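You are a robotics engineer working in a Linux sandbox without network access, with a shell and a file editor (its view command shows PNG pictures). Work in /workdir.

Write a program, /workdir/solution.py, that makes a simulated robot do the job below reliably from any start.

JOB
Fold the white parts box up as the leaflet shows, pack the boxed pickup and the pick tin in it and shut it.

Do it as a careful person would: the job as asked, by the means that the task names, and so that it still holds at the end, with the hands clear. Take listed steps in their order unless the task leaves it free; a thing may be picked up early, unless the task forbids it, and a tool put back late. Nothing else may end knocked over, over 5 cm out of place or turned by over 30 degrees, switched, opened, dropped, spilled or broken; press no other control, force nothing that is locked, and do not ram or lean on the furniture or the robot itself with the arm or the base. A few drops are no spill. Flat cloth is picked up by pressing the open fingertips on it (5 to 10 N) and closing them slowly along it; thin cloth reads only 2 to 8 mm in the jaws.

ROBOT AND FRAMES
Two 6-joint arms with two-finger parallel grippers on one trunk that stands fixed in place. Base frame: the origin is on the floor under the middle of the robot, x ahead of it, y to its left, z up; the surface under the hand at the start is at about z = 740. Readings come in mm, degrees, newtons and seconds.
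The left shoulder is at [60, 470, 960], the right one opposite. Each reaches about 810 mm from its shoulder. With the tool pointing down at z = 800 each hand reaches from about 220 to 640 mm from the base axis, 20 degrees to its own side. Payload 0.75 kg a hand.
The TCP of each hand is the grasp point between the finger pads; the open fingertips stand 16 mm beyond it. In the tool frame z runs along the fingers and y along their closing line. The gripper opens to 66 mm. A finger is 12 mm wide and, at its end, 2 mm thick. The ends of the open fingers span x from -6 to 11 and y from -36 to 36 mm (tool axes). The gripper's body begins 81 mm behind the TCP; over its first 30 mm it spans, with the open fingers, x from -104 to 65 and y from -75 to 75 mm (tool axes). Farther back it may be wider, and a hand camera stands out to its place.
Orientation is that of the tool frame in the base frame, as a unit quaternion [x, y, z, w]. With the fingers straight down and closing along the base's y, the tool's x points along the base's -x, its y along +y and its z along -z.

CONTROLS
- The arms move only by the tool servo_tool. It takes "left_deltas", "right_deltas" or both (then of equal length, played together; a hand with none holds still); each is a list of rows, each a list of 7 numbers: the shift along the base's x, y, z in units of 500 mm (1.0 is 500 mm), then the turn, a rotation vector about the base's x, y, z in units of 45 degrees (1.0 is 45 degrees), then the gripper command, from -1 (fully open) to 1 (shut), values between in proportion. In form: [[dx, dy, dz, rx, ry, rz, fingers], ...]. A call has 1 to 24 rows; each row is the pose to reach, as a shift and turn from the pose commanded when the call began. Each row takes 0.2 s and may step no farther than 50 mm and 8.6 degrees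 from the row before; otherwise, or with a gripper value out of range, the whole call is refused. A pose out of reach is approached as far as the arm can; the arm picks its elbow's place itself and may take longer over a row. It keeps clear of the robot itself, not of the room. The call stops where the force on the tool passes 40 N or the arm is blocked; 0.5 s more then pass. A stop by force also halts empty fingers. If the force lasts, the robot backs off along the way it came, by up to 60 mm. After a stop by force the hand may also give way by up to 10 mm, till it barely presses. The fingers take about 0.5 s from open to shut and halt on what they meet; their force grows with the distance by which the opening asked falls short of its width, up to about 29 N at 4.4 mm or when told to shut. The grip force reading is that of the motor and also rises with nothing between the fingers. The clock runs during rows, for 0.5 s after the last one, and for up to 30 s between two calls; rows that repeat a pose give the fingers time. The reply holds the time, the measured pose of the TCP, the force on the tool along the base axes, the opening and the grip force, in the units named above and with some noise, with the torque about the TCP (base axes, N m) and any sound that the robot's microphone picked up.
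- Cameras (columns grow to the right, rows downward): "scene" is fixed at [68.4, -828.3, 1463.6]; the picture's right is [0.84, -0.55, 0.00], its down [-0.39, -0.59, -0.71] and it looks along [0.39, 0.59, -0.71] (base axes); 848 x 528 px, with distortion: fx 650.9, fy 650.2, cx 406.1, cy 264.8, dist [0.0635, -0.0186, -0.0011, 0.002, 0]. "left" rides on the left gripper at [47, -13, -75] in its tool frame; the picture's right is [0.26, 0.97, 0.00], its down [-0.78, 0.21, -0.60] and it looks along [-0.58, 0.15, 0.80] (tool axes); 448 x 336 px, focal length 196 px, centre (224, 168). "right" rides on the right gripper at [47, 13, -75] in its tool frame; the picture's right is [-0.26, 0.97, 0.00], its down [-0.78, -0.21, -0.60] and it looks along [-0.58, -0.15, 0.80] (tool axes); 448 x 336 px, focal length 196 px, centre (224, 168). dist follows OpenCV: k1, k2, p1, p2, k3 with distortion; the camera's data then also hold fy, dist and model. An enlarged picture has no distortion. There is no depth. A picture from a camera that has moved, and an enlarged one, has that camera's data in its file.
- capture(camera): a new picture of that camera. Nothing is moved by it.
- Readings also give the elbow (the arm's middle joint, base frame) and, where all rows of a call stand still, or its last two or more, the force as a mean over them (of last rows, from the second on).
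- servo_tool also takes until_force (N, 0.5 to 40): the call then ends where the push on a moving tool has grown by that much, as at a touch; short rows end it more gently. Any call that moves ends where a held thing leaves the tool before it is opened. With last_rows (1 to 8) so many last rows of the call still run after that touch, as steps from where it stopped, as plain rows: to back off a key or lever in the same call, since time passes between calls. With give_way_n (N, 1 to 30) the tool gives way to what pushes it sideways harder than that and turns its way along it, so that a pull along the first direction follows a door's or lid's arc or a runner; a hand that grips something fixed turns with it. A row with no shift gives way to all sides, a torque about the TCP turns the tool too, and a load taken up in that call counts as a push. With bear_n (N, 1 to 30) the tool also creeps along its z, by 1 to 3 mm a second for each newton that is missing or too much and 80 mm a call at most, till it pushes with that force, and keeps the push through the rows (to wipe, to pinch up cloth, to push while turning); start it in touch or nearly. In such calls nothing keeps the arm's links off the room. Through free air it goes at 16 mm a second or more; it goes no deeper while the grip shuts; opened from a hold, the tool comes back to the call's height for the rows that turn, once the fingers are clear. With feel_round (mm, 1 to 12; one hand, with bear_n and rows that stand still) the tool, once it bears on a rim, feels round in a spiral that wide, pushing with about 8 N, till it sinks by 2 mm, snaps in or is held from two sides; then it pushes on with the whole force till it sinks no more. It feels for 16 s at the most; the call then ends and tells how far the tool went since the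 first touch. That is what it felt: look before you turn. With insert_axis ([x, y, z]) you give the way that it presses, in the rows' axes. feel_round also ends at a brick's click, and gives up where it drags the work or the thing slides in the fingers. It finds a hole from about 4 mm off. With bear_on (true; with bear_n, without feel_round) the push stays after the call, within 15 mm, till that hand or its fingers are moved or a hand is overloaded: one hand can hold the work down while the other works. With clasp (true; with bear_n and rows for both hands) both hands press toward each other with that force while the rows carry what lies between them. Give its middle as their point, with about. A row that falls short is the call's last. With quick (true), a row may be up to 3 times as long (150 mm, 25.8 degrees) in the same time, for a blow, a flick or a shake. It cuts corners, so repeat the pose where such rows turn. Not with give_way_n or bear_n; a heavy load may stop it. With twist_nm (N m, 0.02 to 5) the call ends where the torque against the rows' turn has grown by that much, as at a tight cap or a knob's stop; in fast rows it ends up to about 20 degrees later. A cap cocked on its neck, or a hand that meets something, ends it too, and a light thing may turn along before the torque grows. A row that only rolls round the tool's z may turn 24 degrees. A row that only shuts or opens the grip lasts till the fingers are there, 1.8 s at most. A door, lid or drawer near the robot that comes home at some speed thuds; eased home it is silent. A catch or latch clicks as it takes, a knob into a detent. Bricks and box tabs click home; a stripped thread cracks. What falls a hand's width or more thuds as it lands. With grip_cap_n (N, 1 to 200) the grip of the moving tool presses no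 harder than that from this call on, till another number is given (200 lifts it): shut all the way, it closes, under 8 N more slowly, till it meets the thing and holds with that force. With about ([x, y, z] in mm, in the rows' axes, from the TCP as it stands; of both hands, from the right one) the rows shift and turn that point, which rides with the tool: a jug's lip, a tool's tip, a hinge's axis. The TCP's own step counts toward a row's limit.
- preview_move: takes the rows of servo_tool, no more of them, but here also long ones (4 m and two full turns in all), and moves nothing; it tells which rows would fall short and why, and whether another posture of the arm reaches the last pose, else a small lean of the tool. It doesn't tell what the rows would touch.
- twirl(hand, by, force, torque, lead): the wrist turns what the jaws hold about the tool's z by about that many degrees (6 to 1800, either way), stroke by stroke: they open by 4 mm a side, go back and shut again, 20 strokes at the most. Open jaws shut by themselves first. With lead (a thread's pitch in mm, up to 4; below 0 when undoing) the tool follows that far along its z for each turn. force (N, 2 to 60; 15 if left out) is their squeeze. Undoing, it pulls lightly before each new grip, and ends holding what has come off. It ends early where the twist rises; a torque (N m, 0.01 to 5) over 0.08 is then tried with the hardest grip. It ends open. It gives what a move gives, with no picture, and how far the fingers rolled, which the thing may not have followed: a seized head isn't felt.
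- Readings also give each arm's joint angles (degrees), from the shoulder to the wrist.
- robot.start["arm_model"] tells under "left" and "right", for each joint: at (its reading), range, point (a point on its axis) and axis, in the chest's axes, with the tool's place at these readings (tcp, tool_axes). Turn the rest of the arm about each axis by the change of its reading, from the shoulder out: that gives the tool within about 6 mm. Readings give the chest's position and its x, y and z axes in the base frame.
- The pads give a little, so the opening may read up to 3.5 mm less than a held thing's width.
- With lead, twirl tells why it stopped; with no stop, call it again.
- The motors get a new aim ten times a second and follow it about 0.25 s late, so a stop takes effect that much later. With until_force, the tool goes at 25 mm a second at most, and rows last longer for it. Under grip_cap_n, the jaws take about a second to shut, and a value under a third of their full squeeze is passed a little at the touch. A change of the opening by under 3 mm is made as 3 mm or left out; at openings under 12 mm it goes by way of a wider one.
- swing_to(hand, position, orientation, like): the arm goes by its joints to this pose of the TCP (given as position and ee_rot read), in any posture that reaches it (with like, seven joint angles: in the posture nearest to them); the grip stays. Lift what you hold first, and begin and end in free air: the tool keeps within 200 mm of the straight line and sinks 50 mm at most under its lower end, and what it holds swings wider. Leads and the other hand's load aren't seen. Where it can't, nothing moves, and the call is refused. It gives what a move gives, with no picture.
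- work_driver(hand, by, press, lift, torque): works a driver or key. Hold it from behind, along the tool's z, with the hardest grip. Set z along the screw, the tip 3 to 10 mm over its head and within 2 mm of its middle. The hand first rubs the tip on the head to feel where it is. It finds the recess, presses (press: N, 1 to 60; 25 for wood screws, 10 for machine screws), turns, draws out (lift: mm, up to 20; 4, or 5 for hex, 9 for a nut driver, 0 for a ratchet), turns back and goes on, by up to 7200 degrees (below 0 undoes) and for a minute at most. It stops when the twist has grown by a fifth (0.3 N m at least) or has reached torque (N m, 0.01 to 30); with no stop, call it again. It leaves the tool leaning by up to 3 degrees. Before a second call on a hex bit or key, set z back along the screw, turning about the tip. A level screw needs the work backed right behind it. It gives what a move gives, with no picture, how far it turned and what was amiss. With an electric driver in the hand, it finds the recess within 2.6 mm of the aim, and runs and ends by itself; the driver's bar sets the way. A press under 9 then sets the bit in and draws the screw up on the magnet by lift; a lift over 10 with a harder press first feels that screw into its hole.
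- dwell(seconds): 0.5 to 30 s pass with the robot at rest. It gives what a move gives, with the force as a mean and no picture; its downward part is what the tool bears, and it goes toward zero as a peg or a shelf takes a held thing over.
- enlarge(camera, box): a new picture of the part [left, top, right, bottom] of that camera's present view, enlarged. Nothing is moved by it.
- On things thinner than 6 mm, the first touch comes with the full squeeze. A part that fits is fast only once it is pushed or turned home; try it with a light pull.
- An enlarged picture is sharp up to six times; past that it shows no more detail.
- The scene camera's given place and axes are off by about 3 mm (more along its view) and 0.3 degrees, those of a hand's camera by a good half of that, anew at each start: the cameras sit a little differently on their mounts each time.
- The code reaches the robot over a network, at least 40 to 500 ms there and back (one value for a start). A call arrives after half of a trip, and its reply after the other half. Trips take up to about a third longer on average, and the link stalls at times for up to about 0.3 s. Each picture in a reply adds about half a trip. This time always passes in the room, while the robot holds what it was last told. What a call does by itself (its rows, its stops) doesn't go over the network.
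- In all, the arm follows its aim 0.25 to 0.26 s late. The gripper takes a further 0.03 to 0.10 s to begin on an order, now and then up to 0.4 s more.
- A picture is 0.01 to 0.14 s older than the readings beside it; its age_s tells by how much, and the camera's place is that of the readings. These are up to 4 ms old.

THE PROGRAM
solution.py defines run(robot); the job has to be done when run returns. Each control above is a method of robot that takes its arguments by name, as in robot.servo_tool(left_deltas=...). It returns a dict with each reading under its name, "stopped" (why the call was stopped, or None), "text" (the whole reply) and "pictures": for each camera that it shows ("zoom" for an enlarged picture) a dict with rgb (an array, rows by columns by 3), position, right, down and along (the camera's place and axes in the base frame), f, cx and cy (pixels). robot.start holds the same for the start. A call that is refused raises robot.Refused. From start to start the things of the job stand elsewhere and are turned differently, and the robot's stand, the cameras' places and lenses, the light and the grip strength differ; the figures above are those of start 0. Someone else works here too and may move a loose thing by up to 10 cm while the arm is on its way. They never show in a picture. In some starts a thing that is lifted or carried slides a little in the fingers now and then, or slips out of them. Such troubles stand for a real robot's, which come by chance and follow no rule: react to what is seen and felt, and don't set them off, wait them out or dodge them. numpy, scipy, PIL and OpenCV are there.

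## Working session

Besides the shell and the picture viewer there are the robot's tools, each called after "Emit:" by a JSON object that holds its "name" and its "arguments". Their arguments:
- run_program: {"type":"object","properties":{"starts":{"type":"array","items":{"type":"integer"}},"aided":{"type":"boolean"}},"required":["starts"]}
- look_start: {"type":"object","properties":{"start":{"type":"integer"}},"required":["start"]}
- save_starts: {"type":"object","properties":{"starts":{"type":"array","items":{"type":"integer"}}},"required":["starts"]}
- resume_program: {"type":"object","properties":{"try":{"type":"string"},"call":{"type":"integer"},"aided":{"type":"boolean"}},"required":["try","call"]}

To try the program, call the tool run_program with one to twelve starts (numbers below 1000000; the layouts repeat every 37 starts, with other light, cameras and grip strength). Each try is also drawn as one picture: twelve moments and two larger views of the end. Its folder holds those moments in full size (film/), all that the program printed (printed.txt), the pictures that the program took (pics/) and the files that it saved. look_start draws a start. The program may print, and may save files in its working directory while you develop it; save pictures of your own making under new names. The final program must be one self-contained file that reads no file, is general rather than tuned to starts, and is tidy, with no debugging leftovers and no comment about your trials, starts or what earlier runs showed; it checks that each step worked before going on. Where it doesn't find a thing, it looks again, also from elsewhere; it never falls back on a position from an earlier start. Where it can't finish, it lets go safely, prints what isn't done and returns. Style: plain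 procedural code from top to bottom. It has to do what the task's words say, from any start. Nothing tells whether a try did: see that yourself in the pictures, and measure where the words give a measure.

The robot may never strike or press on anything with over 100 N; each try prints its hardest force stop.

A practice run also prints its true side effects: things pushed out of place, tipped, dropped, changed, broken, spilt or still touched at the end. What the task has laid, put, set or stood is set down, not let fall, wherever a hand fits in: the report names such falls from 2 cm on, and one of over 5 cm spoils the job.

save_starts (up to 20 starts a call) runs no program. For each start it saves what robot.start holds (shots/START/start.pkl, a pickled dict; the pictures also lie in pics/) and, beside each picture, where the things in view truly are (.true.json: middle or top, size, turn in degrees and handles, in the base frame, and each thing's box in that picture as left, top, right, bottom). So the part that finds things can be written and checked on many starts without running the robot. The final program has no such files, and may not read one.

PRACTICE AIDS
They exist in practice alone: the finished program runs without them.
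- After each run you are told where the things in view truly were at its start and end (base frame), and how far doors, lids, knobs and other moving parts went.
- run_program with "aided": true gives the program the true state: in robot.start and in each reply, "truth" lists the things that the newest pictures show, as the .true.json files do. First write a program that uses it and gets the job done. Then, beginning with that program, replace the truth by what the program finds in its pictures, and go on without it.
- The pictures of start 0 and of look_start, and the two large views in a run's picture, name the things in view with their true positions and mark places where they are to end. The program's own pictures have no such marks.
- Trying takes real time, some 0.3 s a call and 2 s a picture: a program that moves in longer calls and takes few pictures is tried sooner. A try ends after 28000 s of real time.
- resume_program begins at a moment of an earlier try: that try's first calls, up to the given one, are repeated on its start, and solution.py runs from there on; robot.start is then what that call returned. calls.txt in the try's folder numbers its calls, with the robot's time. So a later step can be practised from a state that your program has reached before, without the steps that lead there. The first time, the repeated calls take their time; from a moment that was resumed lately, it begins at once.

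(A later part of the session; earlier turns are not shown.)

```bash
cd /workdir; for s in 5 13 74; do echo "== $s"; awk '/STEP shut/{f=1} f' runs/058_start$s/log.txt | cut -c1-220 | head -70; done
```

```text
== 5
STEP shut 0
  slide [392.8   7.1   1.4] [392. -55.   0.] {'right': 25}
  look159 r113/140 T=89~2(94) Wf=105~1(80) box=[392.2   6.1   1.4] off=[-0.8  3.1  0.4] BAD
  look160 s384/408 Wf=105~0(80) box=[396.  -41.2   1.3] off=[-0.   3.8  0.3] BAD
  choose left margin 25 
  look161 l125/142 T=89~2(94) I=90~2(85) box=[395.7 -41.1   1.4] off=[-0.3  3.9  0.4] BAD
    . l #840 tip=[-3.8 76.3 51.2] miss=[-3.8 -1.2 -3.3] F=[-1  1 15] w=65.9/0.0 | F=90 box=396,-41,1 t0
  choose right margin 11 (1, 10)
  look162 r144/189 T=89~2(94) I=91~2(85) Wf=105~1(80) box=[394.9 -37.3   1. ] off=[-1.1  3.7  0. ] BAD
    . r #844 tip=[  -0.2 -294.7   15.4] miss=[-0.2  0.   0.1] F=[ 0 -1  2] w=37.8/0.1 | 
    . r #845 tip=[  -0.5 -293.9   14.9] miss=[-0.5  0.8 -0.4] F=[0 0 3] w=2.0/23.8 | P=60
  look163 s194/216 r69/74 s355/388 r129/175 T=89~2(94) I=91~2(85) B=24~1(24) L=-1~1(-0) P=60~1(60) Wf=106~0(80) box=[396.1 -37.    0.9] off=[ 0.1  4.  -0.1] BAD
CHECKPOINT raised call 853
  choose right margin 25 (1, -10)
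    . r #856 tip=[  -0.7 -267.    75.4] miss=[-0.7 -0.3 -0.9] F=[ 4 -1 -1] w=0.0/4.9 | B=24
    . r #857 tip=[  -1.8 -206.4  139. ] miss=[-1.8 -0.   1.3] F=[ 0  0 -2] w=0.0/4.9 | B=47 L=4
    . r #858 tip=[  -1.2 -151.1  151.6] miss=[-1.2  1.1  1. ] F=[-3 -1  1] w=10.9/0.0 | B=62 L=6
    . r #859 tip=[  -1.2 -108.2  140.7] miss=[-1.2 -0.6  2.2] F=[-2 -2  2] w=42.1/0.0 | B=76 L=8
    . r #860 tip=[ -1.2 -77.1 114.2] miss=[-1.2 -0.3  1.4] F=[-4 -3  2] w=65.5/0.1 | B=91
    . r #861 tip=[  2.9 -60.4  96. ] miss=[ 2.9 -1.9  2.3] F=[-2 -4  3] w=65.5/0.3 | L=31
    . r #862 tip=[  3.4 -54.4  89.9] miss=[ 3.4 -0.9  4.7] F=[-4 -5  9] w=64.0/2.4 | L=40
    . r #863 tip=[  5.4 -52.6  89.7] miss=[ 5.4 -5.  11. ] F=[ -6 -11  17] w=61.6/4.2 | Ebf=102 Ebn=102 box=397,-39,1 t0
  choose left margin -8 (-1, 0)
FAILED the left hand has no room for its work 
STEP shut 1
  look164 s61/65 s323/398 B=47~2(45) L=16~2(19) P=62~2(60) Wf=106~1(79) box=[397.3 -35.1   1.9] off=[ 0.3  3.9 -0.1] BAD
  contents [3609, 1066]
  choose left margin 25 
  look166 l122/145 T=89~2(94) I=91~2(85) Wf=106~1(79) box=[397.  -34.9   2. ] off=[-0.   4.1  0. ] BAD
    . l #880 tip=[-7.  75.7 51.6] miss=[-7.  -1.8 -2.9] F=[-2  1 16] w=65.9/0.0 | Ebf=96 Ebn=97 B=44 L=18 box=397,-36,2 t0
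CHECKPOINT raised call 880
  choose right margin 23 (1, 0)
    . r #883 tip=[   0.9 -175.6  128.8] miss=[ 0.9 -0.9  0.9] F=[-3 -1  1] w=4.3/0.1 | 
    . r #884 tip=[  -0.9 -106.4  141.2] miss=[-0.9  1.2  2.6] F=[-3 -3  1] w=41.7/0.0 | B=66 L=22
    . r #885 tip=[  1.4 -76.3 113.6] miss=[1.4 0.6 0.8] F=[-2 -1  2] w=65.9/0.0 | B=80 L=24
    . r #886 tip=[  0.7 -57.3  95.2] miss=[0.7 1.1 1.5] F=[-2 -1  2] w=65.9/0.1 | B=91 L=31
    . r #887 tip=[  1.  -51.8  88.9] miss=[1.  1.7 3.7] F=[-4 -5  8] w=64.0/2.0 | L=40
    . r #888 tip=[  5.1 -49.5  88.8] miss=[ 5.1 -1.9 10.2] F=[ -8 -11  17] w=61.6/3.9 | Ebf=103 Ebn=103 box=400,-34,3 t0
  choose left margin -1 (-1, 0)
FAILED the left hand has no room for its work 
STEP shut 2
  look167 s62/65 s312/395 B=42~2(46) L=24~2(20) P=58~2(60) Wf=106~1(79) box=[399.8 -29.5   3.5] off=[-0.2  4.5  0.5] BAD
  contents [3784, 1045]
  choose left margin 24 
  look169 l125/145 T=89~2(95) I=91~2(84) L=24~2(20) Wf=106~1(79) box=[399.7 -29.2   3.5] off=[-0.3  4.8  0.5] BAD
    . l #905 tip=[-6.3 75.3 52.1] miss=[-6.3 -2.2 -2.4] F=[ 1  0 17] w=65.9/0.2 | Ebf=96 Ebn=97 B=45 L=19 box=399,-31,3 t0
CHECKPOINT raised call 905
  choose right margin 25 (1, 0)
    . r #908 tip=[  -0.6 -173.2  127.3] miss=[-0.6 -0.8 -0.2] F=[-3 -1  3] w=0.0/0.1 | 
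    . r #909 tip=[  -2.2 -107.1  140.4] miss=[-2.2  0.5  1.8] F=[-2 -1  2] w=42.1/0.1 | B=66 L=23
    . r #910 tip=[ -0.9 -76.2 114.9] miss=[-0.9  0.6  2.2] F=[-2 -1  2] w=65.5/0.1 | B=80 L=25
    . r #911 tip=[ -2.1 -57.6  94.1] miss=[-2.1  0.9  0.4] F=[-3 -2  4] w=65.9/0.5 | B=91 L=32
    . r #912 tip=[ -1.1 -52.9  88.2] miss=[-1.1  0.6  3. ] F=[-6 -7  9] w=63.6/1.0 | L=40
    . r #913 tip=[  3.1 -50.6  88.1] miss=[ 3.1 -3.   9.5] F=[ -7 -10  14] w=61.2/3.1 | Ebf=102 Ebn=102 box=402,-28,5 t0
  choose left margin -3 (-1, 0)
FAILED the left hand has no room for its work 
STEP shut 3
  look170 s59/63 s323/396 B=46~2(46) L=20~2(20) P=59~2(60) Wf=106~1(79) box=[402.2 -24.2   5.1] off=[0.2 3.8 0.1] BAD
  contents [4042, 980]
  choose left margin 22 
  look172 l247/272 T=89~2(95) I=90~2(84) Wf=106~1(79) box=[401.9 -23.8   5.1] off=[-0.1  4.2  0.1] BAD
    . l #929 tip=[-5.3 74.6 54.9] miss=[-5.3 -2.9  0.4] F=[-1 -1 15] w=65.9/0.0 | Ebf=96 Ebn=97 B=46 L=20
CHECKPOINT raised call 929
  choose right margin 25 (1, 0)
    . r #932 tip=[   1.5 -170.5  130.3] miss=[ 1.5 -0.2  0.5] F=[-3  0  2] w=1.2/0.0 | box=401,-23,4 t0
    . r #933 tip=[   0.  -106.   141.7] miss=[0.  1.7 3.2] F=[-2 -2  1] w=41.7/0.1 | B=65 L=23
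    . r #934 tip=[  0.9 -75.6 115.3] miss=[0.9 1.2 2.5] F=[-3 -2  1] w=65.9/0.1 | B=79 L=25
    . r #935 tip=[  0.1 -55.9  96.1] miss=[0.1 2.6 2.3] F=[-3 -2  4] w=65.9/0.0 | B=91 L=29
    . r #936 tip=[  0.8 -50.8  88.4] miss=[0.8 2.7 3.2] F=[-4 -4  4] w=63.2/0.4 | L=40
    . r #937 tip=[  4.1 -49.2  87.4] miss=[ 4.1 -1.5  8.8] F=[-7 -8 13] w=61.6/2.2 | Ebf=98 box=403,-21,6 t0
== 13
STEP shut 0
  slide [393.9   6.8   0.2] [392. -55.   0.] {'right': 25}
  look156 r105/131 T=88~2(93) I=91~2(86) Wf=100~1(80) box=[394.2   5.4   0.2] off=[-3.8 -0.6  0.2] BAD
  look157 s397/431 Wf=100~0(80) box=[396.6 -41.4  -0.1] off=[-3.4  0.6 -0.1] BAD
  choose left margin 25 
  look158 l243/308 T=88~2(93) I=91~2(86) box=[396.7 -40.6  -0. ] off=[-3.3  1.4 -0. ]
    . l #847 tip=[-6.3 75.3 51.6] miss=[-6.3 -2.2 -2.9] F=[ 2 -2 14] w=65.8/0.0 | T=95 box=399,-36,-1 t0
  choose right margin 18 (1, 10)
  look159 r154/201 T=88~2(95) I=91~2(85) Wf=100~1(80) box=[394.3 -37.9  -0.8] off=[-4.7 -1.9  0.2] BAD
    . r #851 tip=[  -0.4 -295.7   15.3] miss=[-0.4  0.1 -0.3] F=[-2 -1  2] w=36.0/0.1 | 
    . r #852 tip=[   0.5 -293.9   15.5] miss=[ 0.5  1.8 -0.1] F=[-3  0  8] w=2.1/30.2 | P=55
  look160 s199/239 r65/71 s364/409 r116/165 T=88~2(94) I=91~1(85) B=23~1(23) L=-1~2(-0) P=57~1(56) Wf=101~0(80) box=[395.3 -34.8  -1.3] off=[-2.7  0.2  0.7] BAD
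CHECKPOINT raised call 860
  choose right margin 25 (1, -10)
    . r #863 tip=[   1.2 -268.3   69.8] miss=[ 1.2  0.3 -1.8] F=[ 0 -2  1] w=0.0/18.0 | Ebn=92 B=23
    . r #864 tip=[   0.7 -205.1  138.2] miss=[0.7 1.3 0.5] F=[ 0  0 -3] w=0.0/17.7 | B=47 L=4
    . r #865 tip=[   1.5 -153.6  148.1] miss=[ 1.5 -1.4 -2.5] F=[-3 -2  1] w=10.6/0.1 | B=61 L=6
    . r #866 tip=[   1.5 -109.5  136.3] miss=[ 1.5 -1.9 -2.3] F=[-3 -3  1] w=41.9/0.1 | B=75
    . r #867 tip=[  1.3 -78.2 109.8] miss=[ 1.3 -1.3 -2.9] F=[-3 -2  2] w=65.9/0.1 | B=90
    . r #868 tip=[  4.6 -63.   92.1] miss=[ 4.6 -4.5 -1.6] F=[-3 -5  3] w=65.9/0.0 | L=29
    . r #869 tip=[  5.2 -56.   86.6] miss=[ 5.2 -2.5  1.4] F=[-5 -7  9] w=63.7/2.3 | Ebn=94 L=40
    . r #870 tip=[  8.7 -53.1  86.3] miss=[ 8.7 -5.5  7.7] F=[-5 -9 16] w=61.3/3.7 | Ebf=102 Ebn=101 I=84 box=400,-32,0 t0
  choose left margin -5 (-1, 0)
FAILED the left hand has no room for its work 
STEP shut 1
  look161 s35/55 s101/227 B=92~5(45) L=80~5(18) P=72~5(56) Wf=101~1(79) box=[395.8 -35.3  -2.5] off=[-4.2 -3.3 -2.5] BAD
  contents [2763, 989]
  choose left margin 25 
  look163 NOFIT l15/95 T=88~2(95) I=91~2(84) B=92~5(45) L=80~5(18) P=72~5(56) Wf=101~1(79) box=[395.8 -35.3  -2.5] off=[-4.2 -3.3 -2.5]
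  look164 s139/207 T=88~2(95) I=91~2(84) B=94~2(45) L=79~2(18) P=73~4(56) Wf=101~1(79) box=[397.4 -31.3   0.3] off=[-2.6  0.7  0.3] BAD
    . l #888 tip=[-4.6 76.  51.4] miss=[-4.6 -1.5 -3.1] F=[ 1 -2 15] w=65.9/0.1 | Sf=90 Ebf=94 Ebn=94 B=44 L=18 box=400,-29,0 t0
CHECKPOINT raised call 888
  choose right margin 25 (1, -10)
   glide miss 7.3
    . r #891 tip=[ 24.9 -55.2  68.9] miss=[ 24.9 -19.2   8.1] F=[ -4 -14  17] w=56.5/0.1 | Ebf=104 Ebn=103 F=90 B=91 L=40 Wf=78 box=414,-16,9 t0
    . r #892 tip=[ 24.8 -54.9  68.9] miss=[ 24.8 -14.3   5.7] F=[ 7 -5 13] w=53.6/1.3 | Ebf=109 Ebn=109
FAILED the lid does not go over 
STEP shut 2
  look165 NOFIT s24/96 B=94~2(46) L=79~2(22) P=73~4(56) Wf=101~1(78) box=[397.4 -31.3   0.3] off=[-16.6 -15.3  -9.7]
  locate scene [(0.83, array([410.4, -15.6,   9.9])), (0.67, array([429.8, -45.8, 100.1])), (0.62, array([416.5, -49.2,   9.9]))]
  look166 s106/108 s331/419 B=47~2(46) L=19~3(22) P=65~3(56) Wf=101~1(78) box=[410.8 -15.5   9.9] off=[-3.2  0.5 -0.1] BAD
  look167 s309/419 P=64~3(56) Wf=101~1(78) box=[410.8 -15.5   9.9] off=[-3.2  0.5 -0.1] BAD
  contents [3409, 1010]
  choose left margin 16 
  look169 l235/307 T=88~2(94) I=91~2(85) Wf=101~1(78) box=[410.4 -15.1  10. ] off=[-3.6  0.9  0. ] BAD
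    . l #911 tip=[-3.2 76.2 54.7] miss=[-3.2 -1.3  0.2] F=[-1  1 19] w=65.9/0.1 | Ebf=95 Ebn=94 F=90 B=46 L=22
CHECKPOINT raised call 911
  choose right margin 25 (1, 0)
    . r #914 tip=[   0.4 -165.   132.5] miss=[0.4 2.5 1.1] F=[-3 -1  1] w=4.0/0.1 | 
    . r #915 tip=[  -1.2 -103.7  139.3] miss=[-1.2  4.   0.7] F=[-3 -2  1] w=41.9/0.1 | B=66 L=27
    . r #916 tip=[ -1.2 -72.7 113.6] miss=[-1.2  4.1  0.8] F=[-3 -2  2] w=65.9/0.1 | B=80 L=31
    . r #917 tip=[ -1.6 -52.6  93.8] miss=[-1.6  5.9  0.1] F=[-3 -2  3] w=65.9/0.1 | B=90 L=40
    . r #918 tip=[  1.4 -51.1  91.5] miss=[1.4 2.4 6.3] F=[-6 -6  9] w=63.7/2.4 | 
    . r #919 tip=[  4.3 -49.2  88.2] miss=[ 4.3 -1.6  9.6] F=[-8 -7 13] w=61.1/3.6 | box=415,-10,11 t0
  choose left margin 0 (-1, 0)
  look170 s154/184 l44/74 T=88~2(94) I=92~2(85) Wf=101~1(77) box=[412.8  -7.   11.3] off=[-2.2 -0.   0.3] BAD
FAILED the lid does not go over 
== 74
STEP shut 0
  slide [392.    0.7   1.4] [392. -55.   0.] {'right': 23}
  look158 r81/139 T=90~2(94) I=90~2(85) box=[391.7  -0.1   1.5] off=[-1.3 -1.1 -0.5] BAD
  look159 s334/406  box=[395.4 -41.4   1.8] off=[-1.6 -1.4 -0.2]
  choose left margin 24 
  look160 l258/290 T=90~2(94) I=90~2(85) box=[395.5 -41.2   1.9] off=[-1.5 -1.2 -0.1] BAD
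    . l #858 tip=[ 0.1 78.3 52.8] miss=[ 0.1  0.8 -1.7] F=[ 1 -2 15] w=65.8/0.0 | Sn=91 box=397,-37,2 t0
  choose right margin 23 (1, 10)
  look161 r163/188 T=90~2(94) I=90~2(85) box=[394.1 -38.5   1.9] off=[-2.9 -1.5 -0.1] BAD
    . r #862 tip=[  -2.5 -296.9   13.9] miss=[-2.5 -0.8 -0.9] F=[-1  0  2] w=35.7/0.1 | 
    . r #863 tip=[  -1.3 -295.4   14. ] miss=[-1.3  0.6 -0.8] F=[-3 -1  8] w=2.1/33.0 | 
  look162 s131/179 r80/82 s303/366 r159/167 T=90~2(95) I=90~1(84) B=24~1(24) L=-1~1(-0) P=54~1(54) box=[394.6 -37.2   1.9] off=[-1.4 -1.2 -0.1] BAD
CHECKPOINT raised call 870
  choose right margin 23 (1, 0)
    . r #873 tip=[  -0.1 -269.9   75.5] miss=[-0.1 -3.3 -1. ] F=[ 3 -1 -2] w=0.0/16.5 | B=24 P=54
    . r #874 tip=[   1.6 -210.   135.6] miss=[ 1.6 -3.7 -2.1] F=[ 0  0 -2] w=0.0/17.1 | B=46 L=4
    . r #875 tip=[   2.  -156.7  150.9] miss=[ 2.  -4.5  0.4] F=[-2 -2  1] w=11.2/0.0 | B=61 L=6
    . r #876 tip=[   1.  -112.1  136.5] miss=[ 1.  -4.4 -2. ] F=[-3 -2  2] w=41.6/0.0 | B=74
    . r #877 tip=[  1.1 -83.9 109.7] miss=[ 1.1 -7.  -3. ] F=[-2 -3  2] w=65.8/0.0 | B=87
    . r #878 tip=[  5.  -69.8  90.4] miss=[  5.  -11.3  -3.3] F=[-2 -5  3] w=65.8/0.0 | B=91 L=21
    . r #879 tip=[  5.6 -62.7  83.5] miss=[ 5.6 -9.2 -1.6] F=[-2 -3  4] w=63.3/1.1 | L=36
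    . r #880 tip=[  5.3 -56.8  77. ] miss=[ 5.3 -9.2 -1.6] F=[ 0 -2  5] w=60.5/0.8 | L=50
  choose left margin 4 (-1, 0)
  look163 s178/189 l44/45 T=90~2(95) I=90~2(84) box=[394.1 -36.6   1.8] off=[-1.9 -1.6 -0.2] BAD
    . l #886 tip=[ -0.7  71.  164.4] miss=[-0.7 -1.2 -2.7] F=[-3  2  0] w=33.6/0.1 | box=396,-35,2 t0
    . l #887 tip=[ -0.   63.6 133. ] miss=[-0.   1.4 -2. ] F=[-2  2  2] w=33.6/0.1 | L=53 P=74
    . l #888 tip=[  0.1  58.9 127. ] miss=[ 0.1  2.2 -1.2] F=[-4  6  2] w=33.9/0.7 | P=91
    . l #889 tip=[  1.7  52.9 122.5] miss=[ 1.7  3.5 -1. ] F=[-3  7  2] w=31.1/0.5 | P=107
    . l #890 tip=[-2.7 60.2 98.4] miss=[-2.7 -0.4 -1.3] F=[0 1 3] w=31.1/1.2 | B=88 L=64 P=96 box=395,-43,2 t0
    . l #891 tip=[-2.6 66.3 80.3] miss=[-2.6  0.9 -1.1] F=[0 1 2] w=31.1/0.8 | L=73 P=90
    . l #892 tip=[-3.2 66.8 73.9] miss=[-3.2 -0.8  4. ] F=[-2  2 11] w=28.3/7.9 | B=86 L=78 P=86
    . l #893 tip=[-1.5 63.7 76.7] miss=[-1.5 -5.6 16.6] F=[-6  8 20] w=25.5/12.6 | Ebf=89 Ebn=90 F=90
    . l #894 tip=[-2.9 53.2 76. ] miss=[-2.9  0.7 -0.7] F=[-3  3  1] w=28.3/0.2 | F=90 B=90 L=81 P=60
    . l #895 tip=[-4.5 51.5 76.3] miss=[-4.5 -1.  -0.4] F=[-3  4  0] w=31.5/0.6 | 
    . l #896 tip=[-6.3 50.6 75.4] miss=[-6.3 -2.3  1.1] F=[ 4 -6 -1] w=65.5/0.4 | 
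    . l #897 tip=[-6.8 53.3 64.8] miss=[-6.8 -0.7 -0.1] F=[ 1 -2  5] w=65.8/0.8 | L=86 P=40
    . l #898 tip=[-6.7 52.8 57.2] miss=[-6.7 -1.6  1.8] F=[-2  1 11] w=65.8/1.1 | L=90 P=-3
  contents [3561, 858]
FAILED the lid does not stay shut 
STEP shut 1
  look165 s122/140 s266/348 B=52~1(50) L=50~2(53) P=20~1(16) Ebf=93~1(89) Ebn=95~1(90) box=[392.8 -43.5   2.1] off=[-2.2 -1.5  0.1] BAD
  contents [3313, 872]
  choose left margin 23 
  look167 l213/242 I=90~2(85) Ebf=93~1(89) Ebn=95~1(90) box=[393.1 -43.7   1.9] off=[-1.9 -1.7 -0.1] BAD
    . l #919 tip=[-1.4 80.2 52.9] miss=[-1.4  2.7 -1.6] F=[ 3 -4 17] w=65.5/0.0 | B=49 L=53 P=16 box=395,-38,3 t0
CHECKPOINT raised call 919
  choose right margin 22 (1, 0)
    . r #922 tip=[  -1.9 -115.5   96.4] miss=[-1.9 -0.1 -0.4] F=[-3 -1  1] w=11.2/0.0 | 
    . r #923 tip=[  4.1 -65.2  97.9] miss=[ 4.1 -6.7  4.1] F=[ -4 -10   9] w=66.1/0.2 | Ebf=95 Ebn=92 F=90 B=65 L=59 box=397,-34,5 t0
    . r #924 tip=[ 10.  -60.9  97.4] miss=[10.  -7.4 12.2] F=[ -7 -12  17] w=64.0/3.7 | Ebf=101 Ebn=96 box=400,-31,7 t0
    . r #925 tip=[ 14.6 -56.8  97.1] miss=[14.6 -9.2 18.5] F=[ -7 -14  23] w=61.6/5.9 | Ebf=105 Ebn=99 B=67 Wn=90 box=402,-28,9 t0
FAILED the lid does not go over 
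STEP shut 2
  look168 NOFIT s47/201 B=50~1(52) L=52~1(55) P=19~1(16) box=[393.1 -43.7   1.9] off=[ -7.9 -16.7  -7.1]
  locate scene [(0.67, array([400.2, -28.5,   8.8])), (0.67, array([400.2, -28.5,   8.8])), (0.46, array([383.4, -31.4,   8.7]))]
  look169 s136/183 s264/277 B=55~2(52) L=51~2(55) P=19~2(16) box=[399.9 -28.6   8.8] off=[-1.1 -1.6 -0.2]
  look170 s268/279  box=[399.8 -28.4   8.9] off=[-1.2 -1.4 -0.1]
  contents [3618, 912]
  choose left margin 16 
  look172 l197/219 I=89~2(85) box=[400.3 -28.3   8.8] off=[-0.7 -1.3 -0.2]
   glide miss 5.5
    . l #944 tip=[-0.9 77.9 53.5] miss=[-0.9  0.4 -1. ] F=[ 2 -1 14] w=65.5/0.1 | Ebf=95 Ebn=96 F=90 B=52 L=55 box=401,-25,9 t0
CHECKPOINT raised call 944
  choose right margin 25 (1, 0)
    . r #947 tip=[  -3.4 -109.    97.6] miss=[-3.4 -0.3  0.3] F=[-2 -1  2] w=17.8/0.0 | 
    . r #948 tip=[  4.3 -67.2  99.7] miss=[ 4.3 -8.7  6. ] F=[-5 -8  9] w=66.1/0.5 | Ebf=99 F=90 B=65 L=59 box=404,-21,12 t0
    . r #949 tip=[  8.3 -64.3  99. ] miss=[  8.3 -10.8  13.8] F=[ -8 -11  17] w=64.4/4.0 | Ebf=102 Ebn=99 box=406,-18,14 t0
    . r #950 tip=[ 13.9 -60.1  98.9] miss=[ 13.9 -12.5  20.3] F=[ -8 -12  22] w=61.6/6.2 | Sn=90 Ebf=106 Ebn=103 B=66 Wn=86 box=408,-15,16 t0
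FAILED the lid does not go over 
STEP shut 3
```

```bash
cd /workdir; for s in 5 13; do echo "== $s"; awk '/STEP raise_wings/{f=1} /STEP pack/{f=0} f' runs/058_start$s/log.txt | cut -c1-200 | head -50; done; cat src/f_fold.py | sed -n 1,200p
```

```text
== 5
STEP raise_wings_and_flap 0
  choose right margin 22 (1, -10)
  look109 r128/146  box=[388.  -39.5  -0.8] off=[-0.   5.5  0.2]
   glide miss 6.2
bite far wing -3 r #576 tip=[  75.6 -222.9    3.8] miss=[ 1.1 -0.9  0.8] F=[-8 -5 25] w=56.9/0.1 | Sn=91 Eff=90 Efn=90 T=94 I=85
  gripped 51.5 expected 51.8
   roll r #578 tip=[  77.2 -222.1    4.4] miss=[ 2.4 -0.1  1.4] F=[ 2  0 17] w=50.7/9.0 | Wf=18
   roll r #579 tip=[  82.6 -221.6    4.7] miss=[-4.8  0.4 -3. ] F=[-2 -2 10] w=23.0/0.1 | Wf=3 box=392,-44,0 t0
   roll r #580 tip=[  90.6 -221.     4.6] miss=[-6.   1.  -9.7] F=[4 2 5] w=0.0/9.2 | box=395,-45,1 t0
   roll r #581 tip=[  80.9 -222.     5.4] miss=[-11.3   0.  -13.5] F=[1 0 3] w=0.0/9.5 | box=393,-44,0 t0
done inset 8 r #581 tip=[  80.9 -222.     5.4] miss=[-11.3   0.  -13.5] F=[1 0 3] w=0.0/9.5 | 
  look110 s259/298 r109/121 s289/327 r156/167 Wf=1~1(3) box=[390.7 -38.2  -0. ] off=[-0.3  4.8 -0. ]
  choose right margin 22 (1, -10)
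  look111 r185/193  box=[390.  -37.9  -0.2] off=[-1.   5.1 -0.2]
bite far wing 1 r #589 tip=[  75.1 -221.9    4.3] miss=[0.6 0.1 1.3] F=[-8 -5 25] w=56.6/0.0 | box=391,-42,0 t0
  gripped 52.3 expected 52.0
   roll r #591 tip=[  76.9 -221.2    4.4] miss=[2.4 0.8 1.4] F=[ 5 -1 16] w=51.1/8.9 | Wf=19
   roll r #592 tip=[  88.2 -219.1    5.2] miss=[-8.   2.9 -5.7] F=[-1 -1  8] w=4.3/0.0 | Wf=8 box=395,-41,1 t0
   roll r #593 tip=[  90.1 -218.9    4.9] miss=[-6.5  3.1 -9.5] F=[4 3 6] w=0.0/19.2 | 
   roll r #594 tip=[  81.7 -220.6    5.9] miss=[-10.6   1.4 -13.1] F=[1 1 2] w=0.0/19.0 | box=393,-42,0 t0
done inset 8 r #594 tip=[  81.7 -220.6    5.9] miss=[-10.6   1.4 -13.1] F=[1 1 2] w=0.0/19.0 | 
  look112 s253/286 r107/114 s280/313 r150/158 Wf=7~1(8) box=[390.2 -34.9  -0.1] off=[ 0.2  4.1 -0.1]
  choose right margin 22 (1, -10)
  look113 r182/182  box=[389.3 -34.8  -0.1] off=[-0.7  4.2 -0.1]
bite far wing 7 r #602 tip=[  74.6 -222.9    4. ] miss=[ 0.1 -0.9  1. ] F=[-3 -1 23] w=56.9/2.0 | box=391,-39,0 t0
  gripped 52.3 expected 51.8
   roll r #604 tip=[  75.  -222.8    4.8] miss=[ 0.5 -0.8  1.8] F=[ 1  0 20] w=51.1/9.4 | Wf=23
   roll r #605 tip=[  78.3 -222.4    5.1] miss=[ 1.3 -0.4  1.2] F=[ 6  0 12] w=44.9/5.5 | Wf=30
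   roll r #606 tip=[  79.4 -222.9    5.1] miss=[ 0.8 -0.9 -0. ] F=[ 5  2 14] w=40.2/9.5 | Wf=35 box=390,-37,-2 t0
   roll r #607 tip=[  78.7 -222.7    6.1] miss=[ 1.3 -0.7  0.6] F=[ 4  0 16] w=39.8/9.4 | Wf=49
done inset 8 r #607 tip=[  78.7 -222.7    6.1] miss=[ 1.3 -0.7  0.6] F=[ 4  0 16] w=39.8/9.4 | 
  look114 s272/327 r107/117 s299/356 r152/161 Wf=22~2(21) box=[390.  -31.7  -2.4] off=[-0.   4.3  0.6]
  choose right margin 24 (1, -10)
  look115 r216/230  box=[389.1 -31.6  -2.3] off=[-0.9  4.4  0.7]
bite far wing 22 r #615 tip=[  64.  -222.1    4.3] miss=[ 1.2 -0.1  1.3] F=[-3 -3 25] w=65.9/0.1 | Wf=21 box=391,-35,-3 t0
  gripped 60.5 expected 61.0
done inset 20 r #617 tip=[  69.  -220.1    7.4] miss=[3.8 1.9 2.3] F=[ 7  2 17] w=42.1/8.0 | Wf=82
  look116 s291/328 r119/127 s317/356 r161/170 Wf=43~1(41) box=[386.8 -26.2  -5.3] off=[-0.2  3.8  0.7]
  choose right margin 25 (1, -10)
  look117 r230/237  box=[386.2 -25.9  -5.2] off=[-0.8  4.1  0.8]
bite far wing 43 r #625 tip=[  55.  -221.6    4.2] miss=[0.6 0.4 1.2] F=[-1 -2 27] w=65.9/0.4 | Wf=41 box=387,-30,-6 t0
done inset 28 r #627 tip=[  58.5 -221.6    6. ] miss=[3.3 0.4 2.3] F=[ 6  1 21] w=8.6/9.3 | Wf=150
   STOP stopped in row 1 (right hand): the held thing left the tool; the commanded pose is now the measured one
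  look118 s310/359 r27/30 s335/391 r29/57 Wf=101~1(134) box=[384.2 -24.8  -6.5] off=[-0.8  4.2  0.5] BAD
  slide [384.2 -24.8  -6.5] [398. -35.   0.] {'left': 25, 'right': 25}
  look119 NOFIT l7/102 T=89~1(94) I=90~1(85) box=[384.2 -24.8  -6.5] off=[8.2 0.2 3.5]
  look120 s322/359 T=89~1(94) I=90~1(85) box=[375.9 -20.5  -9.4] off=[-0.1  4.5  0.6] BAD
  look121 r81/101 T=89~1(94) I=90~1(85) Wf=102~1(80) box=[375.6 -20.5  -9.3] off=[-0.4  4.5  0.7] BAD
  look122 s384/433 Wf=103~1(80) box=[392.6 -29.3  -5.3] off=[-0.4  3.7  0.7] BAD
  slide [392.6 -29.3  -5.3] [398. -35.   0.] {'left': 25, 'right': 25}
== 13
STEP raise_wings_and_flap 0
  choose right margin 23 (1, -10)
  look113 r172/188 Wf=-4~1(0) box=[386.3 -36.3  -2.2] off=[-3.7  0.7 -0.2]
   glide miss 5.7
bite far wing -4 r #617 tip=[  77.5 -221.8    3.8] miss=[3.  0.2 0.8] F=[-3 -3 21] w=57.3/1.2 | Sn=91 F=90 T=93 I=86
  gripped 49.0 expected 51.8
   roll r #619 tip=[  77.5 -220.9    4.3] miss=[1.5 1.1 1. ] F=[ 8  3 12] w=48.0/8.9 | Wf=18
   roll r #620 tip=[  78.9 -222.2    4.9] miss=[ 0.7 -0.2  0.6] F=[ 3  1 10] w=42.7/5.6 | Wf=24 box=392,-37,-4 t0
   roll r #621 tip=[  79.8 -222.3    4.8] miss=[ 1.1 -0.3 -0.3] F=[ 5  2 12] w=40.3/8.6 | Wf=29
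   roll r #622 tip=[  77.7 -222.2    5.4] miss=[ 0.3 -0.2 -0.3] F=[ 5  1 15] w=39.8/9.0 | Wf=44
done inset 8 r #622 tip=[  77.7 -222.2    5.4] miss=[ 0.3 -0.2 -0.3] F=[ 5  1 15] w=39.8/9.0 | 
  look114 s278/328 r106/118 s306/356 r151/162 Wf=14~2(17) box=[388.  -35.6  -4.6] off=[-3.   0.4  0.4]
  choose right margin 25 (1, -10)
  look115 r191/226  box=[387.2 -36.6  -4.4] off=[-3.8 -0.6  0.6]
bite far wing 14 r #630 tip=[  66.2 -220.6    4.1] miss=[1.6 1.4 1.1] F=[ 0 -1 22] w=65.9/0.4 | Wf=17
  gripped 58.1 expected 61.0
done inset 18 r #632 tip=[  67.2 -219.2    6.1] miss=[0.  2.8 0.8] F=[ 6  2 14] w=44.6/6.4 | Wf=70 box=390,-36,-6 t0
  look116 s275/319 r109/122 s303/349 r153/166 Wf=32~2(34) box=[382.3 -34.   -7.1] off=[-2.7  1.  -0.1]
  slide [382.3 -34.   -7.1] [392. -35.   0.] {'left': 25, 'right': 25}
  look117 l75/100  box=[381.6 -33.3  -7.2] off=[-3.4  1.7 -0.2]
  look118 r105/127  box=[381.  -33.8  -6.8] off=[-4.   0.2  0.2]
   glide miss 5.1
  look119 s390/431  box=[401.9 -17.3  -1.5] off=[-3.1  0.7  0.5]
  choose right margin 25 (1, -10)
  look120 r206/230  box=[401.2 -18.7  -1.5] off=[-3.8 -0.7  0.5]
bite far wing 33 r #657 tip=[  58.8 -222.     4.4] miss=[-0.2 -0.   1.4] F=[-1 -1 24] w=65.9/0.0 | Wf=34 box=405,-18,-2 t0
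done inset 23 r #659 tip=[  60.8 -220.8    6.8] miss=[1.  1.2 3.1] F=[ 6  3 19] w=8.6/24.0 | Wf=153
   STOP stopped in row 1 (right hand): the held thing left the tool; the commanded pose is now the measured one
  look121 s315/361 r31/31 s345/396 r32/58 Wf=98~0(141) box=[400.9 -17.4  -1.9] off=[-3.1  0.6  0.1] BAD
  choose right margin 22 (-1, 0)
  look122 r145/264 Wf=98~1(80) box=[399.9 -16.3  -2.4] off=[-2.1 -0.3  1.6] BAD
bite near wing -1 r #667 tip=[ -74.4 -223.4    6.6] miss=[ 0.1 -1.4  3.6] F=[ 0 -4 26] w=56.5/0.1 | Wf=80 box=402,-15,-4 t0
   STOP stopped in row 2 (right hand): the force on the tool passed its limit at 48 N (the readings are from after the stop); the commanded pose is now the measured one
  gripped 37.3 expected 51.9
   roll r #669 tip=[-100.5 -223.3    5.3] miss=[-1.  -1.3 -3.2] F=[0 1 9] w=0.0/22.9 | box=400,-15,-5 t0
   roll r #670 tip=[-100.3 -223.5    5.2] miss=[-2.1 -1.5 -6.4] F=[-3 -1  8] w=0.0/22.6 | 
   roll r #671 tip=[ -98.2 -224.9    5.5] miss=[-1.5 -2.9 -8.9] F=[-4 -1  4] w=0.0/23.3 | 
   roll r #672 tip=[ -87.3 -228.1    6.2] miss=[  5.   -6.1 -12.8] F=[-2 -1  1] w=0.0/23.2 | box=402,-15,-3 t0
done inset 8 r #672 tip=[ -87.3 -228.1    6.2] miss=[  5.   -6.1 -12.8] F=[-2 -1  1] w=0.0/23.2 | 
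  look123 s265/306 r149/159 s307/352 r194/205 Wf=98~1(80) Wn=-2~1(0) box=[402.3 -11.9  -2.2] off=[-3.7  0.1  0.8] BAD
  slide [402.3 -11.9  -2.2] [392. -35.   0.] {'right': 25}
  look124 r109/125 Wf=98~1(80) box=[403.  -13.1  -2.3] off=[-3.  -1.1  0.7] BAD
  look125 s385/431 Wf=100~0(80) box=[392.9 -33.9  -2. ] off=[-3.1  0.1 -0. ] BAD
  choose right margin 25 (-1, 10)
  look126 r218/258 Wf=100~1(80) box=[393.3 -33.7  -1.9] off=[-2.7  0.3  0.1] BAD
bite near wing -3 r #691 tip=[ -75.1 -221.9    4.4] miss=[-0.6  0.1  1.4] F=[ 3  0 22] w=56.6/0.1 | box=396,-34,-2 t0
  gripped 49.8 expected 51.9
   roll r #693 tip=[ -78.9 -222.     3.9] miss=[-3.3  0.   0.7] F=[-7 -4 24] w=49.0/8.5 | Wn=18 box=393,-35,-3 t0
   roll r #694 tip=[ -79.1 -221.9    4.1] miss=[-3.5  0.1  0.7] F=[-8 -5 26] w=48.3/8.4 | Wn=26
   roll r #695 tip=[ -78.9 -222.3    4.3] miss=[-3.5 -0.3  0.8] F=[-9 -7 27] w=47.7/8.9 | Wn=35
# ---------------------------------------------------------------- sliding the blank

def slide(goal):
    """Press closed fingertips on the blank and slide it toward a place (x, y, turn); turning takes both hands."""
    shift, spin = np.r_[goal[:2] - MEAN[:2], 0] @ turn(0, 0, MEAN[2]), np.clip(goal[2] - MEAN[2], -35, 35)
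    front = [(0, 110), (0, 165), (55, 110), (55, 165)] if angle('front') + angle('top') < 2 else []
    empty = not any(packed(item) for item in PLACES)

    def grip(hand, spots):
        return easiest(hand, holds(hand, spots), lambda option: [
            (point, option[1], tip_of(), 0) for point in (option[0], turn(0, 0, spin) @ option[0] + shift)])

    grips = {'left': grip('left', front + [(0, 20), (35, 20)] * empty), 'right': grip('right', [(0, -210), (0, -160), (35, -210)])}
    if abs(spin) < 2.5 or min(margin for margin, _ in grips.values()) < 3:
        spin = 0.
        grips = {'right': grip('right', [(0, -20), (35, -20)] * empty + [(0, -160), (0, -210)])}
        if grips['right'][0] < 3:
            grips = {'left': grip('left', [(0, -20), (35, -20)] * empty + front)}
    log('  slide', MEAN[:3], goal, {hand: round(grip[0]) for hand, grip in grips.items()})  # DEV
    count, plans = int(max(2, (np.linalg.norm(shift) + 4 * abs(spin)) / 8)), {}
    for hand, (margin, hold) in grips.items():
        if margin < 0:
            raise Failed('no hand can slide the box')
        touch_down(hand, *hold, lowest_tip(hold[1]), 0, 9)
    for hand, (_, (point, R)) in grips.items():
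        path = [turn(0, 0, part * spin) @ point + part * shift for part in np.linspace(0, 1, count + 1)]
        plans[hand] = [step_at(hand, b, R, lowest_tip(R), 0, 4 * unit(b - a) - 9 * UP) for a, b in zip(path, path[1:])]
        plans[hand].append(step_at(hand, path[-1], R, lowest_tip(R), 0, -9 * UP))
    play(plans)
    lift_off(*grips)
    MEAN[PLACE] = goal[0], goal[1], MEAN[2] + spin


def work_x(panel=''):
    """The floor's x for work on a panel: well on the bench, and for the far ones well off the leaflet."""
    room = NOW['leaflet'][cells([(540, y) for y in range(-280, 80, 20)])].min() if panel.startswith('far') else 99
    return max(392 - np.clip(50 - room, 0, 36), NOW['edge'] + 98)


def bring_to(y, panel=''):
    """Slide the blank, square to the bench, to where a panel is in reach."""
    goal = np.array([work_x(panel), y, 0])
    if not panel.startswith('far') and NOW['leaflet'][cells(in_box(np.vstack(panel_corners())) + goal)].min() < 5:
        goal[1] = max(y, FRONT_WORK)
    along = np.mean(PANELS[panel][3], 0)[1] if panel.startswith('near') else 0
    for _ in range(7):
        miss = MEAN[PLACE] - goal
        too_near = miss[0] - along * sin(miss[2]) < -12
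        if (np.abs(miss) < [12, 20, 6]).all() and not too_near:
            return
        let_go()
        slide(goal + [6 * (too_near and along != 0), 0, 0])
        park(*HANDS)
        find_blank()
    raise Failed('the box does not slide to its place')


# ---------------------------------------------------------------- folding with one hand
# One fingertip presses on the card inside a crease. The other takes the panel by its cut edge,
# and the hand rolls about the first. Card springs back to about 0.6 of a fold, so it takes a
# few bites, and the last one folds the panel far over.

PINCHES = {     # crease: a point on it, the way out from it, the panel's width
    'far side': ((86.5, -15), (1, 0), 51.7), 'near side': ((-86.5, -15), (-1, 0), 51.7),
    'far wing': ((82.5, -222), (1, 0), 44.), 'near wing': ((-82.5, -222), (-1, 0), 44.),
    'flap': ((0, -287), (0, -1), 44.7), 'top': ((0, 132.5), (0, 1), 56.8)}


def bite(hand, crease, fold, overfold):
    """Roll up a panel that stands at the angle fold, a high one to overfold; gives where it should come to rest."""
    hinge, out, width = PINCHES[crease]
    out = np.r_[out, 0.]
    reach, depth = width * cos(fold) + HALF_CARD * sin(fold), max(0, width * sin(fold) - 3)
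    spare = 5 if fold < 55 else 9
    inset = np.clip(FULL - spare - reach, 5, 8 if fold < 10 else 45)
    most = min(42, np.degrees(np.arctan2(27, inset)))
    anchor = np.r_[hinge, 2 * HALF_CARD] - inset * out
    gap = min(FULL, inset + reach + spare)

    def sticking(roll):
        """The panel's angle while its edge stays on the finger where it was taken."""
        return roll + np.degrees(np.arcsin(min(.95, (depth + inset * sin(roll)) / width)))

    def span(roll, fold):
        """The opening at which the outer finger holds the panel at an angle."""
        if fold - roll < 90:
            return width * cos(fold - roll) + HALF_CARD * sin(fold - roll) + inset * cos(roll) - 3 * sin(roll)
        return (HALF_CARD + inset * sin(fold) + 3.3 * cos(fold)) / sin(fold - roll)

    def pose(option, roll, gap):
        finger, sideways = option
        tip = tip_of(gap, finger) + [6 * finger * np.sign(sideways), 0, 0]
        return anchor, leaning(out, finger, -roll, sideways), tip, gap

    def steps(stages, squeeze):
        return {hand: [step_at(hand, *pose(option, roll, gap)[:3], max(0, gap - squeeze), (roll / 14 - 17) * UP)
                       for roll, gap in stages]}

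    rolling = [(roll, span(roll, sticking(roll))) for roll in np.linspace(0, most, 18)]
    while -width * cos(overfold) > inset - 2 + (width * sin(overfold) - HALF_CARD) * sin(most) / cos(most):
        overfold -= 1
    closing = [(most, gap) for gap in np.linspace(rolling[-1][1], span(most, overfold), 9)[1:]] if fold > 32 else []
    option = choose(hand, SIDEWAYS, lambda option: [pose(option, *stage) for stage in [(0, gap)] + rolling[5::4] + closing[-1:]])
    tilt = -2.8 if fold < 4 else 0
    touch_down(hand, *pose(option, tilt, gap), 17)
    rep(f'bite {crease} {fold:.0f}', hand, pose(option, 0, gap)[2])  # DEV
    if not closing:
        play(steps([(tilt, inset + reach)], FULL), grip_cap_n=10.5)
        log(f'  gripped {opening(hand)} expected {inset + reach:.1f}')  # DEV
        for part in (rolling[:6], rolling[6:9], rolling[9:12], rolling[12:]) if fold < 12 else [rolling[1::2]]:
            play(steps(part, FULL))
            if fold < 12: rep('   roll', hand, pose(option, 0, opening(hand))[2])  # DEV
    elif play(steps([(0, inset + reach)] + rolling[1::2], 2), grip_cap_n=10):
        play(steps(closing, 2), grip_cap_n=18)
    rep(f'done inset {inset:.0f}', hand, pose(option, 0, opening(hand))[2])  # DEV
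    gap = min(FULL, opening(hand) + 2)
    anchor, R = tool_in_box(hand, pose(option, 0, gap)[2])
    plan = [step_at(hand, anchor, R, pose(option, 0, gap)[2], gap, -5 * UP)
            for gap in np.linspace(gap, FULL, 2 + int((FULL - gap) / 7))[1:]]
    tip = pose(option, 0, FULL)[2]
    plan = line(hand, anchor + 3 * UP, R, tip, FULL, after=plan + plan[-1:])
    away = above(hand, anchor - 45 * R[:, 2] + 45 * UP, R, tip, 0)
    play({hand: line(hand, away, R, tip, FULL, pace=20, after=plan)})
    return max(fold, .6 * (overfold if closing else sticking(most)) - 6)


def fold_up(hand, crease, goal, overfold, y):
    """Bite after bite, till the panel rests at the goal's angle or higher."""
    for attempt in itertools.count():
        if angle(crease) >= goal:
            return
        if attempt == 8:
            raise Failed(f'the {crease} does not stay up')
        bring_to(y, crease)
        fold = angle(crease)
        rest = bite(hand, crease, fold, overfold)
        ears = {ear: (-26, angle(ear), 4) for ear in carried_by(crease)[1:] if rest > 60}
        measure(hand, **{crease: (max(fold - 15, -2), rest, rest + 14)}, **ears)


def curl_inner_wall():
    """Two bites bend the inner wall up far enough for a fingertip to get under it."""
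    for _ in range(5):
        fold = angle('top') + angle('inner')
        if fold >= 13:
            return
        bring_to(FRONT_WORK)
        bite('left', 'top', fold, 100)
        expect(FOLD['top'], 4 if fold < 4 else 9, .5)
        measure('left', inner=(-10, angle('top'), 30))
    raise Failed('the inner wall does not come up')


# ---------------------------------------------------------------- folding with both hands

def press_side(hand, side, overfold):
    """Closed fingertips press a standing side wall far over, so that it springs back to upright; gives how far."""
    s = 1 if side == 'far' else -1
    inward = np.array([-s, 0, 0.])

    def pose(R, fold, force):
        along, across = sin(fold) * UP - cos(fold) * inward, sin(fold) * inward + cos(fold) * UP
        return np.array([s * 86.5, -15, HALF_CARD]) + 43 * along - HALF_CARD * across, R, tip_of(), 0, force * across

    start = min(52, angle(side + ' side') - 18)
    options = [(abs(lean) / 3 + abs(back) / 3, turn(lean, 0, 0) @ turn(0, back, 0) @ turn(0, 0, yaw) @ DOWN)
               for lean in (0, 12, 24) for back in (0, -12) for yaw in (90, -90)]
    R = choose(hand, options, lambda R: [pose(R, fold, 0)[:4] for fold in (start, 170)])
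    fly(hand, *pose(R, start, 0)[:4], check=True)
    play({hand: through(hand, [pose(R, *stage) for stage in ((70, 0), (90, .5), (110, 1.5), (130, 2.5), (145, 4))])})
    for force in range(5, 27, 2):
        free = play({hand: through(hand, [pose(R, overfold + 2, force)])})
        u, _, z = tool_in_box(hand, tip_of())[0]
        fold = 183 - np.degrees(np.arctan2(z - HALF_CARD, 86.5 - abs(u)))
        if force > 12: rep(f'press {side} {force} {fold:.1f}', hand)  # DEV
        if not free or fold > overfold - .7:
            break
    play({hand: through(hand, [pose(R, *stage) for stage in ((150, 2), (130, 1), (110, 0), (90, 0), (65, 0))])})
    play({hand: rise(hand, 95)})
    measure(hand, **{side + ' side': (68, 89, 98)}, **{f'{side} {end} ear': (-44, -26, 0) for end in ('front', 'back')})
    return fold


def fold_ear(hand, side, end):
    """Low down, the outer finger sweeps an ear in; then the inner one pinches it flat to the side wall."""
    s, e = (1 if side == 'far' else -1), (1 if end == 'front' else -1)
    inward, onward = np.array([-s, 0, 0.]), np.array([0, e, 0.])
    ear = f'{side} {end} ear'

    def pose(option, outer, fold, gap, force=0.):
        """One finger's corner on the ear's outer face; the inner one has the other outside the wall."""
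        finger, lean = option
        along, across = sin(fold) * inward + cos(fold) * onward, cos(fold) * inward - sin(fold) * onward
        point = np.array([s * 86.5, e * 79, 9.5 + 15 * sin(lean)]) + 44 * along - HALF_CARD * across
        gap += 0 if outer else 44 * sin(fold)
        R = leaning(inward, finger, -4 if outer else 4, s * e * lean)
        tip = tip_of(gap, finger if outer else -finger) - [6 * np.sign(onward @ R[:, 0]), 0, 0]
        return point, R, tip, gap, force * across

    sweep = [(True, min(angle(ear), 0) - 24, 44), (True, 0, 36, .5)] + [(True, fold, 30, 1.2) for fold in range(20, 101, 20)]
```

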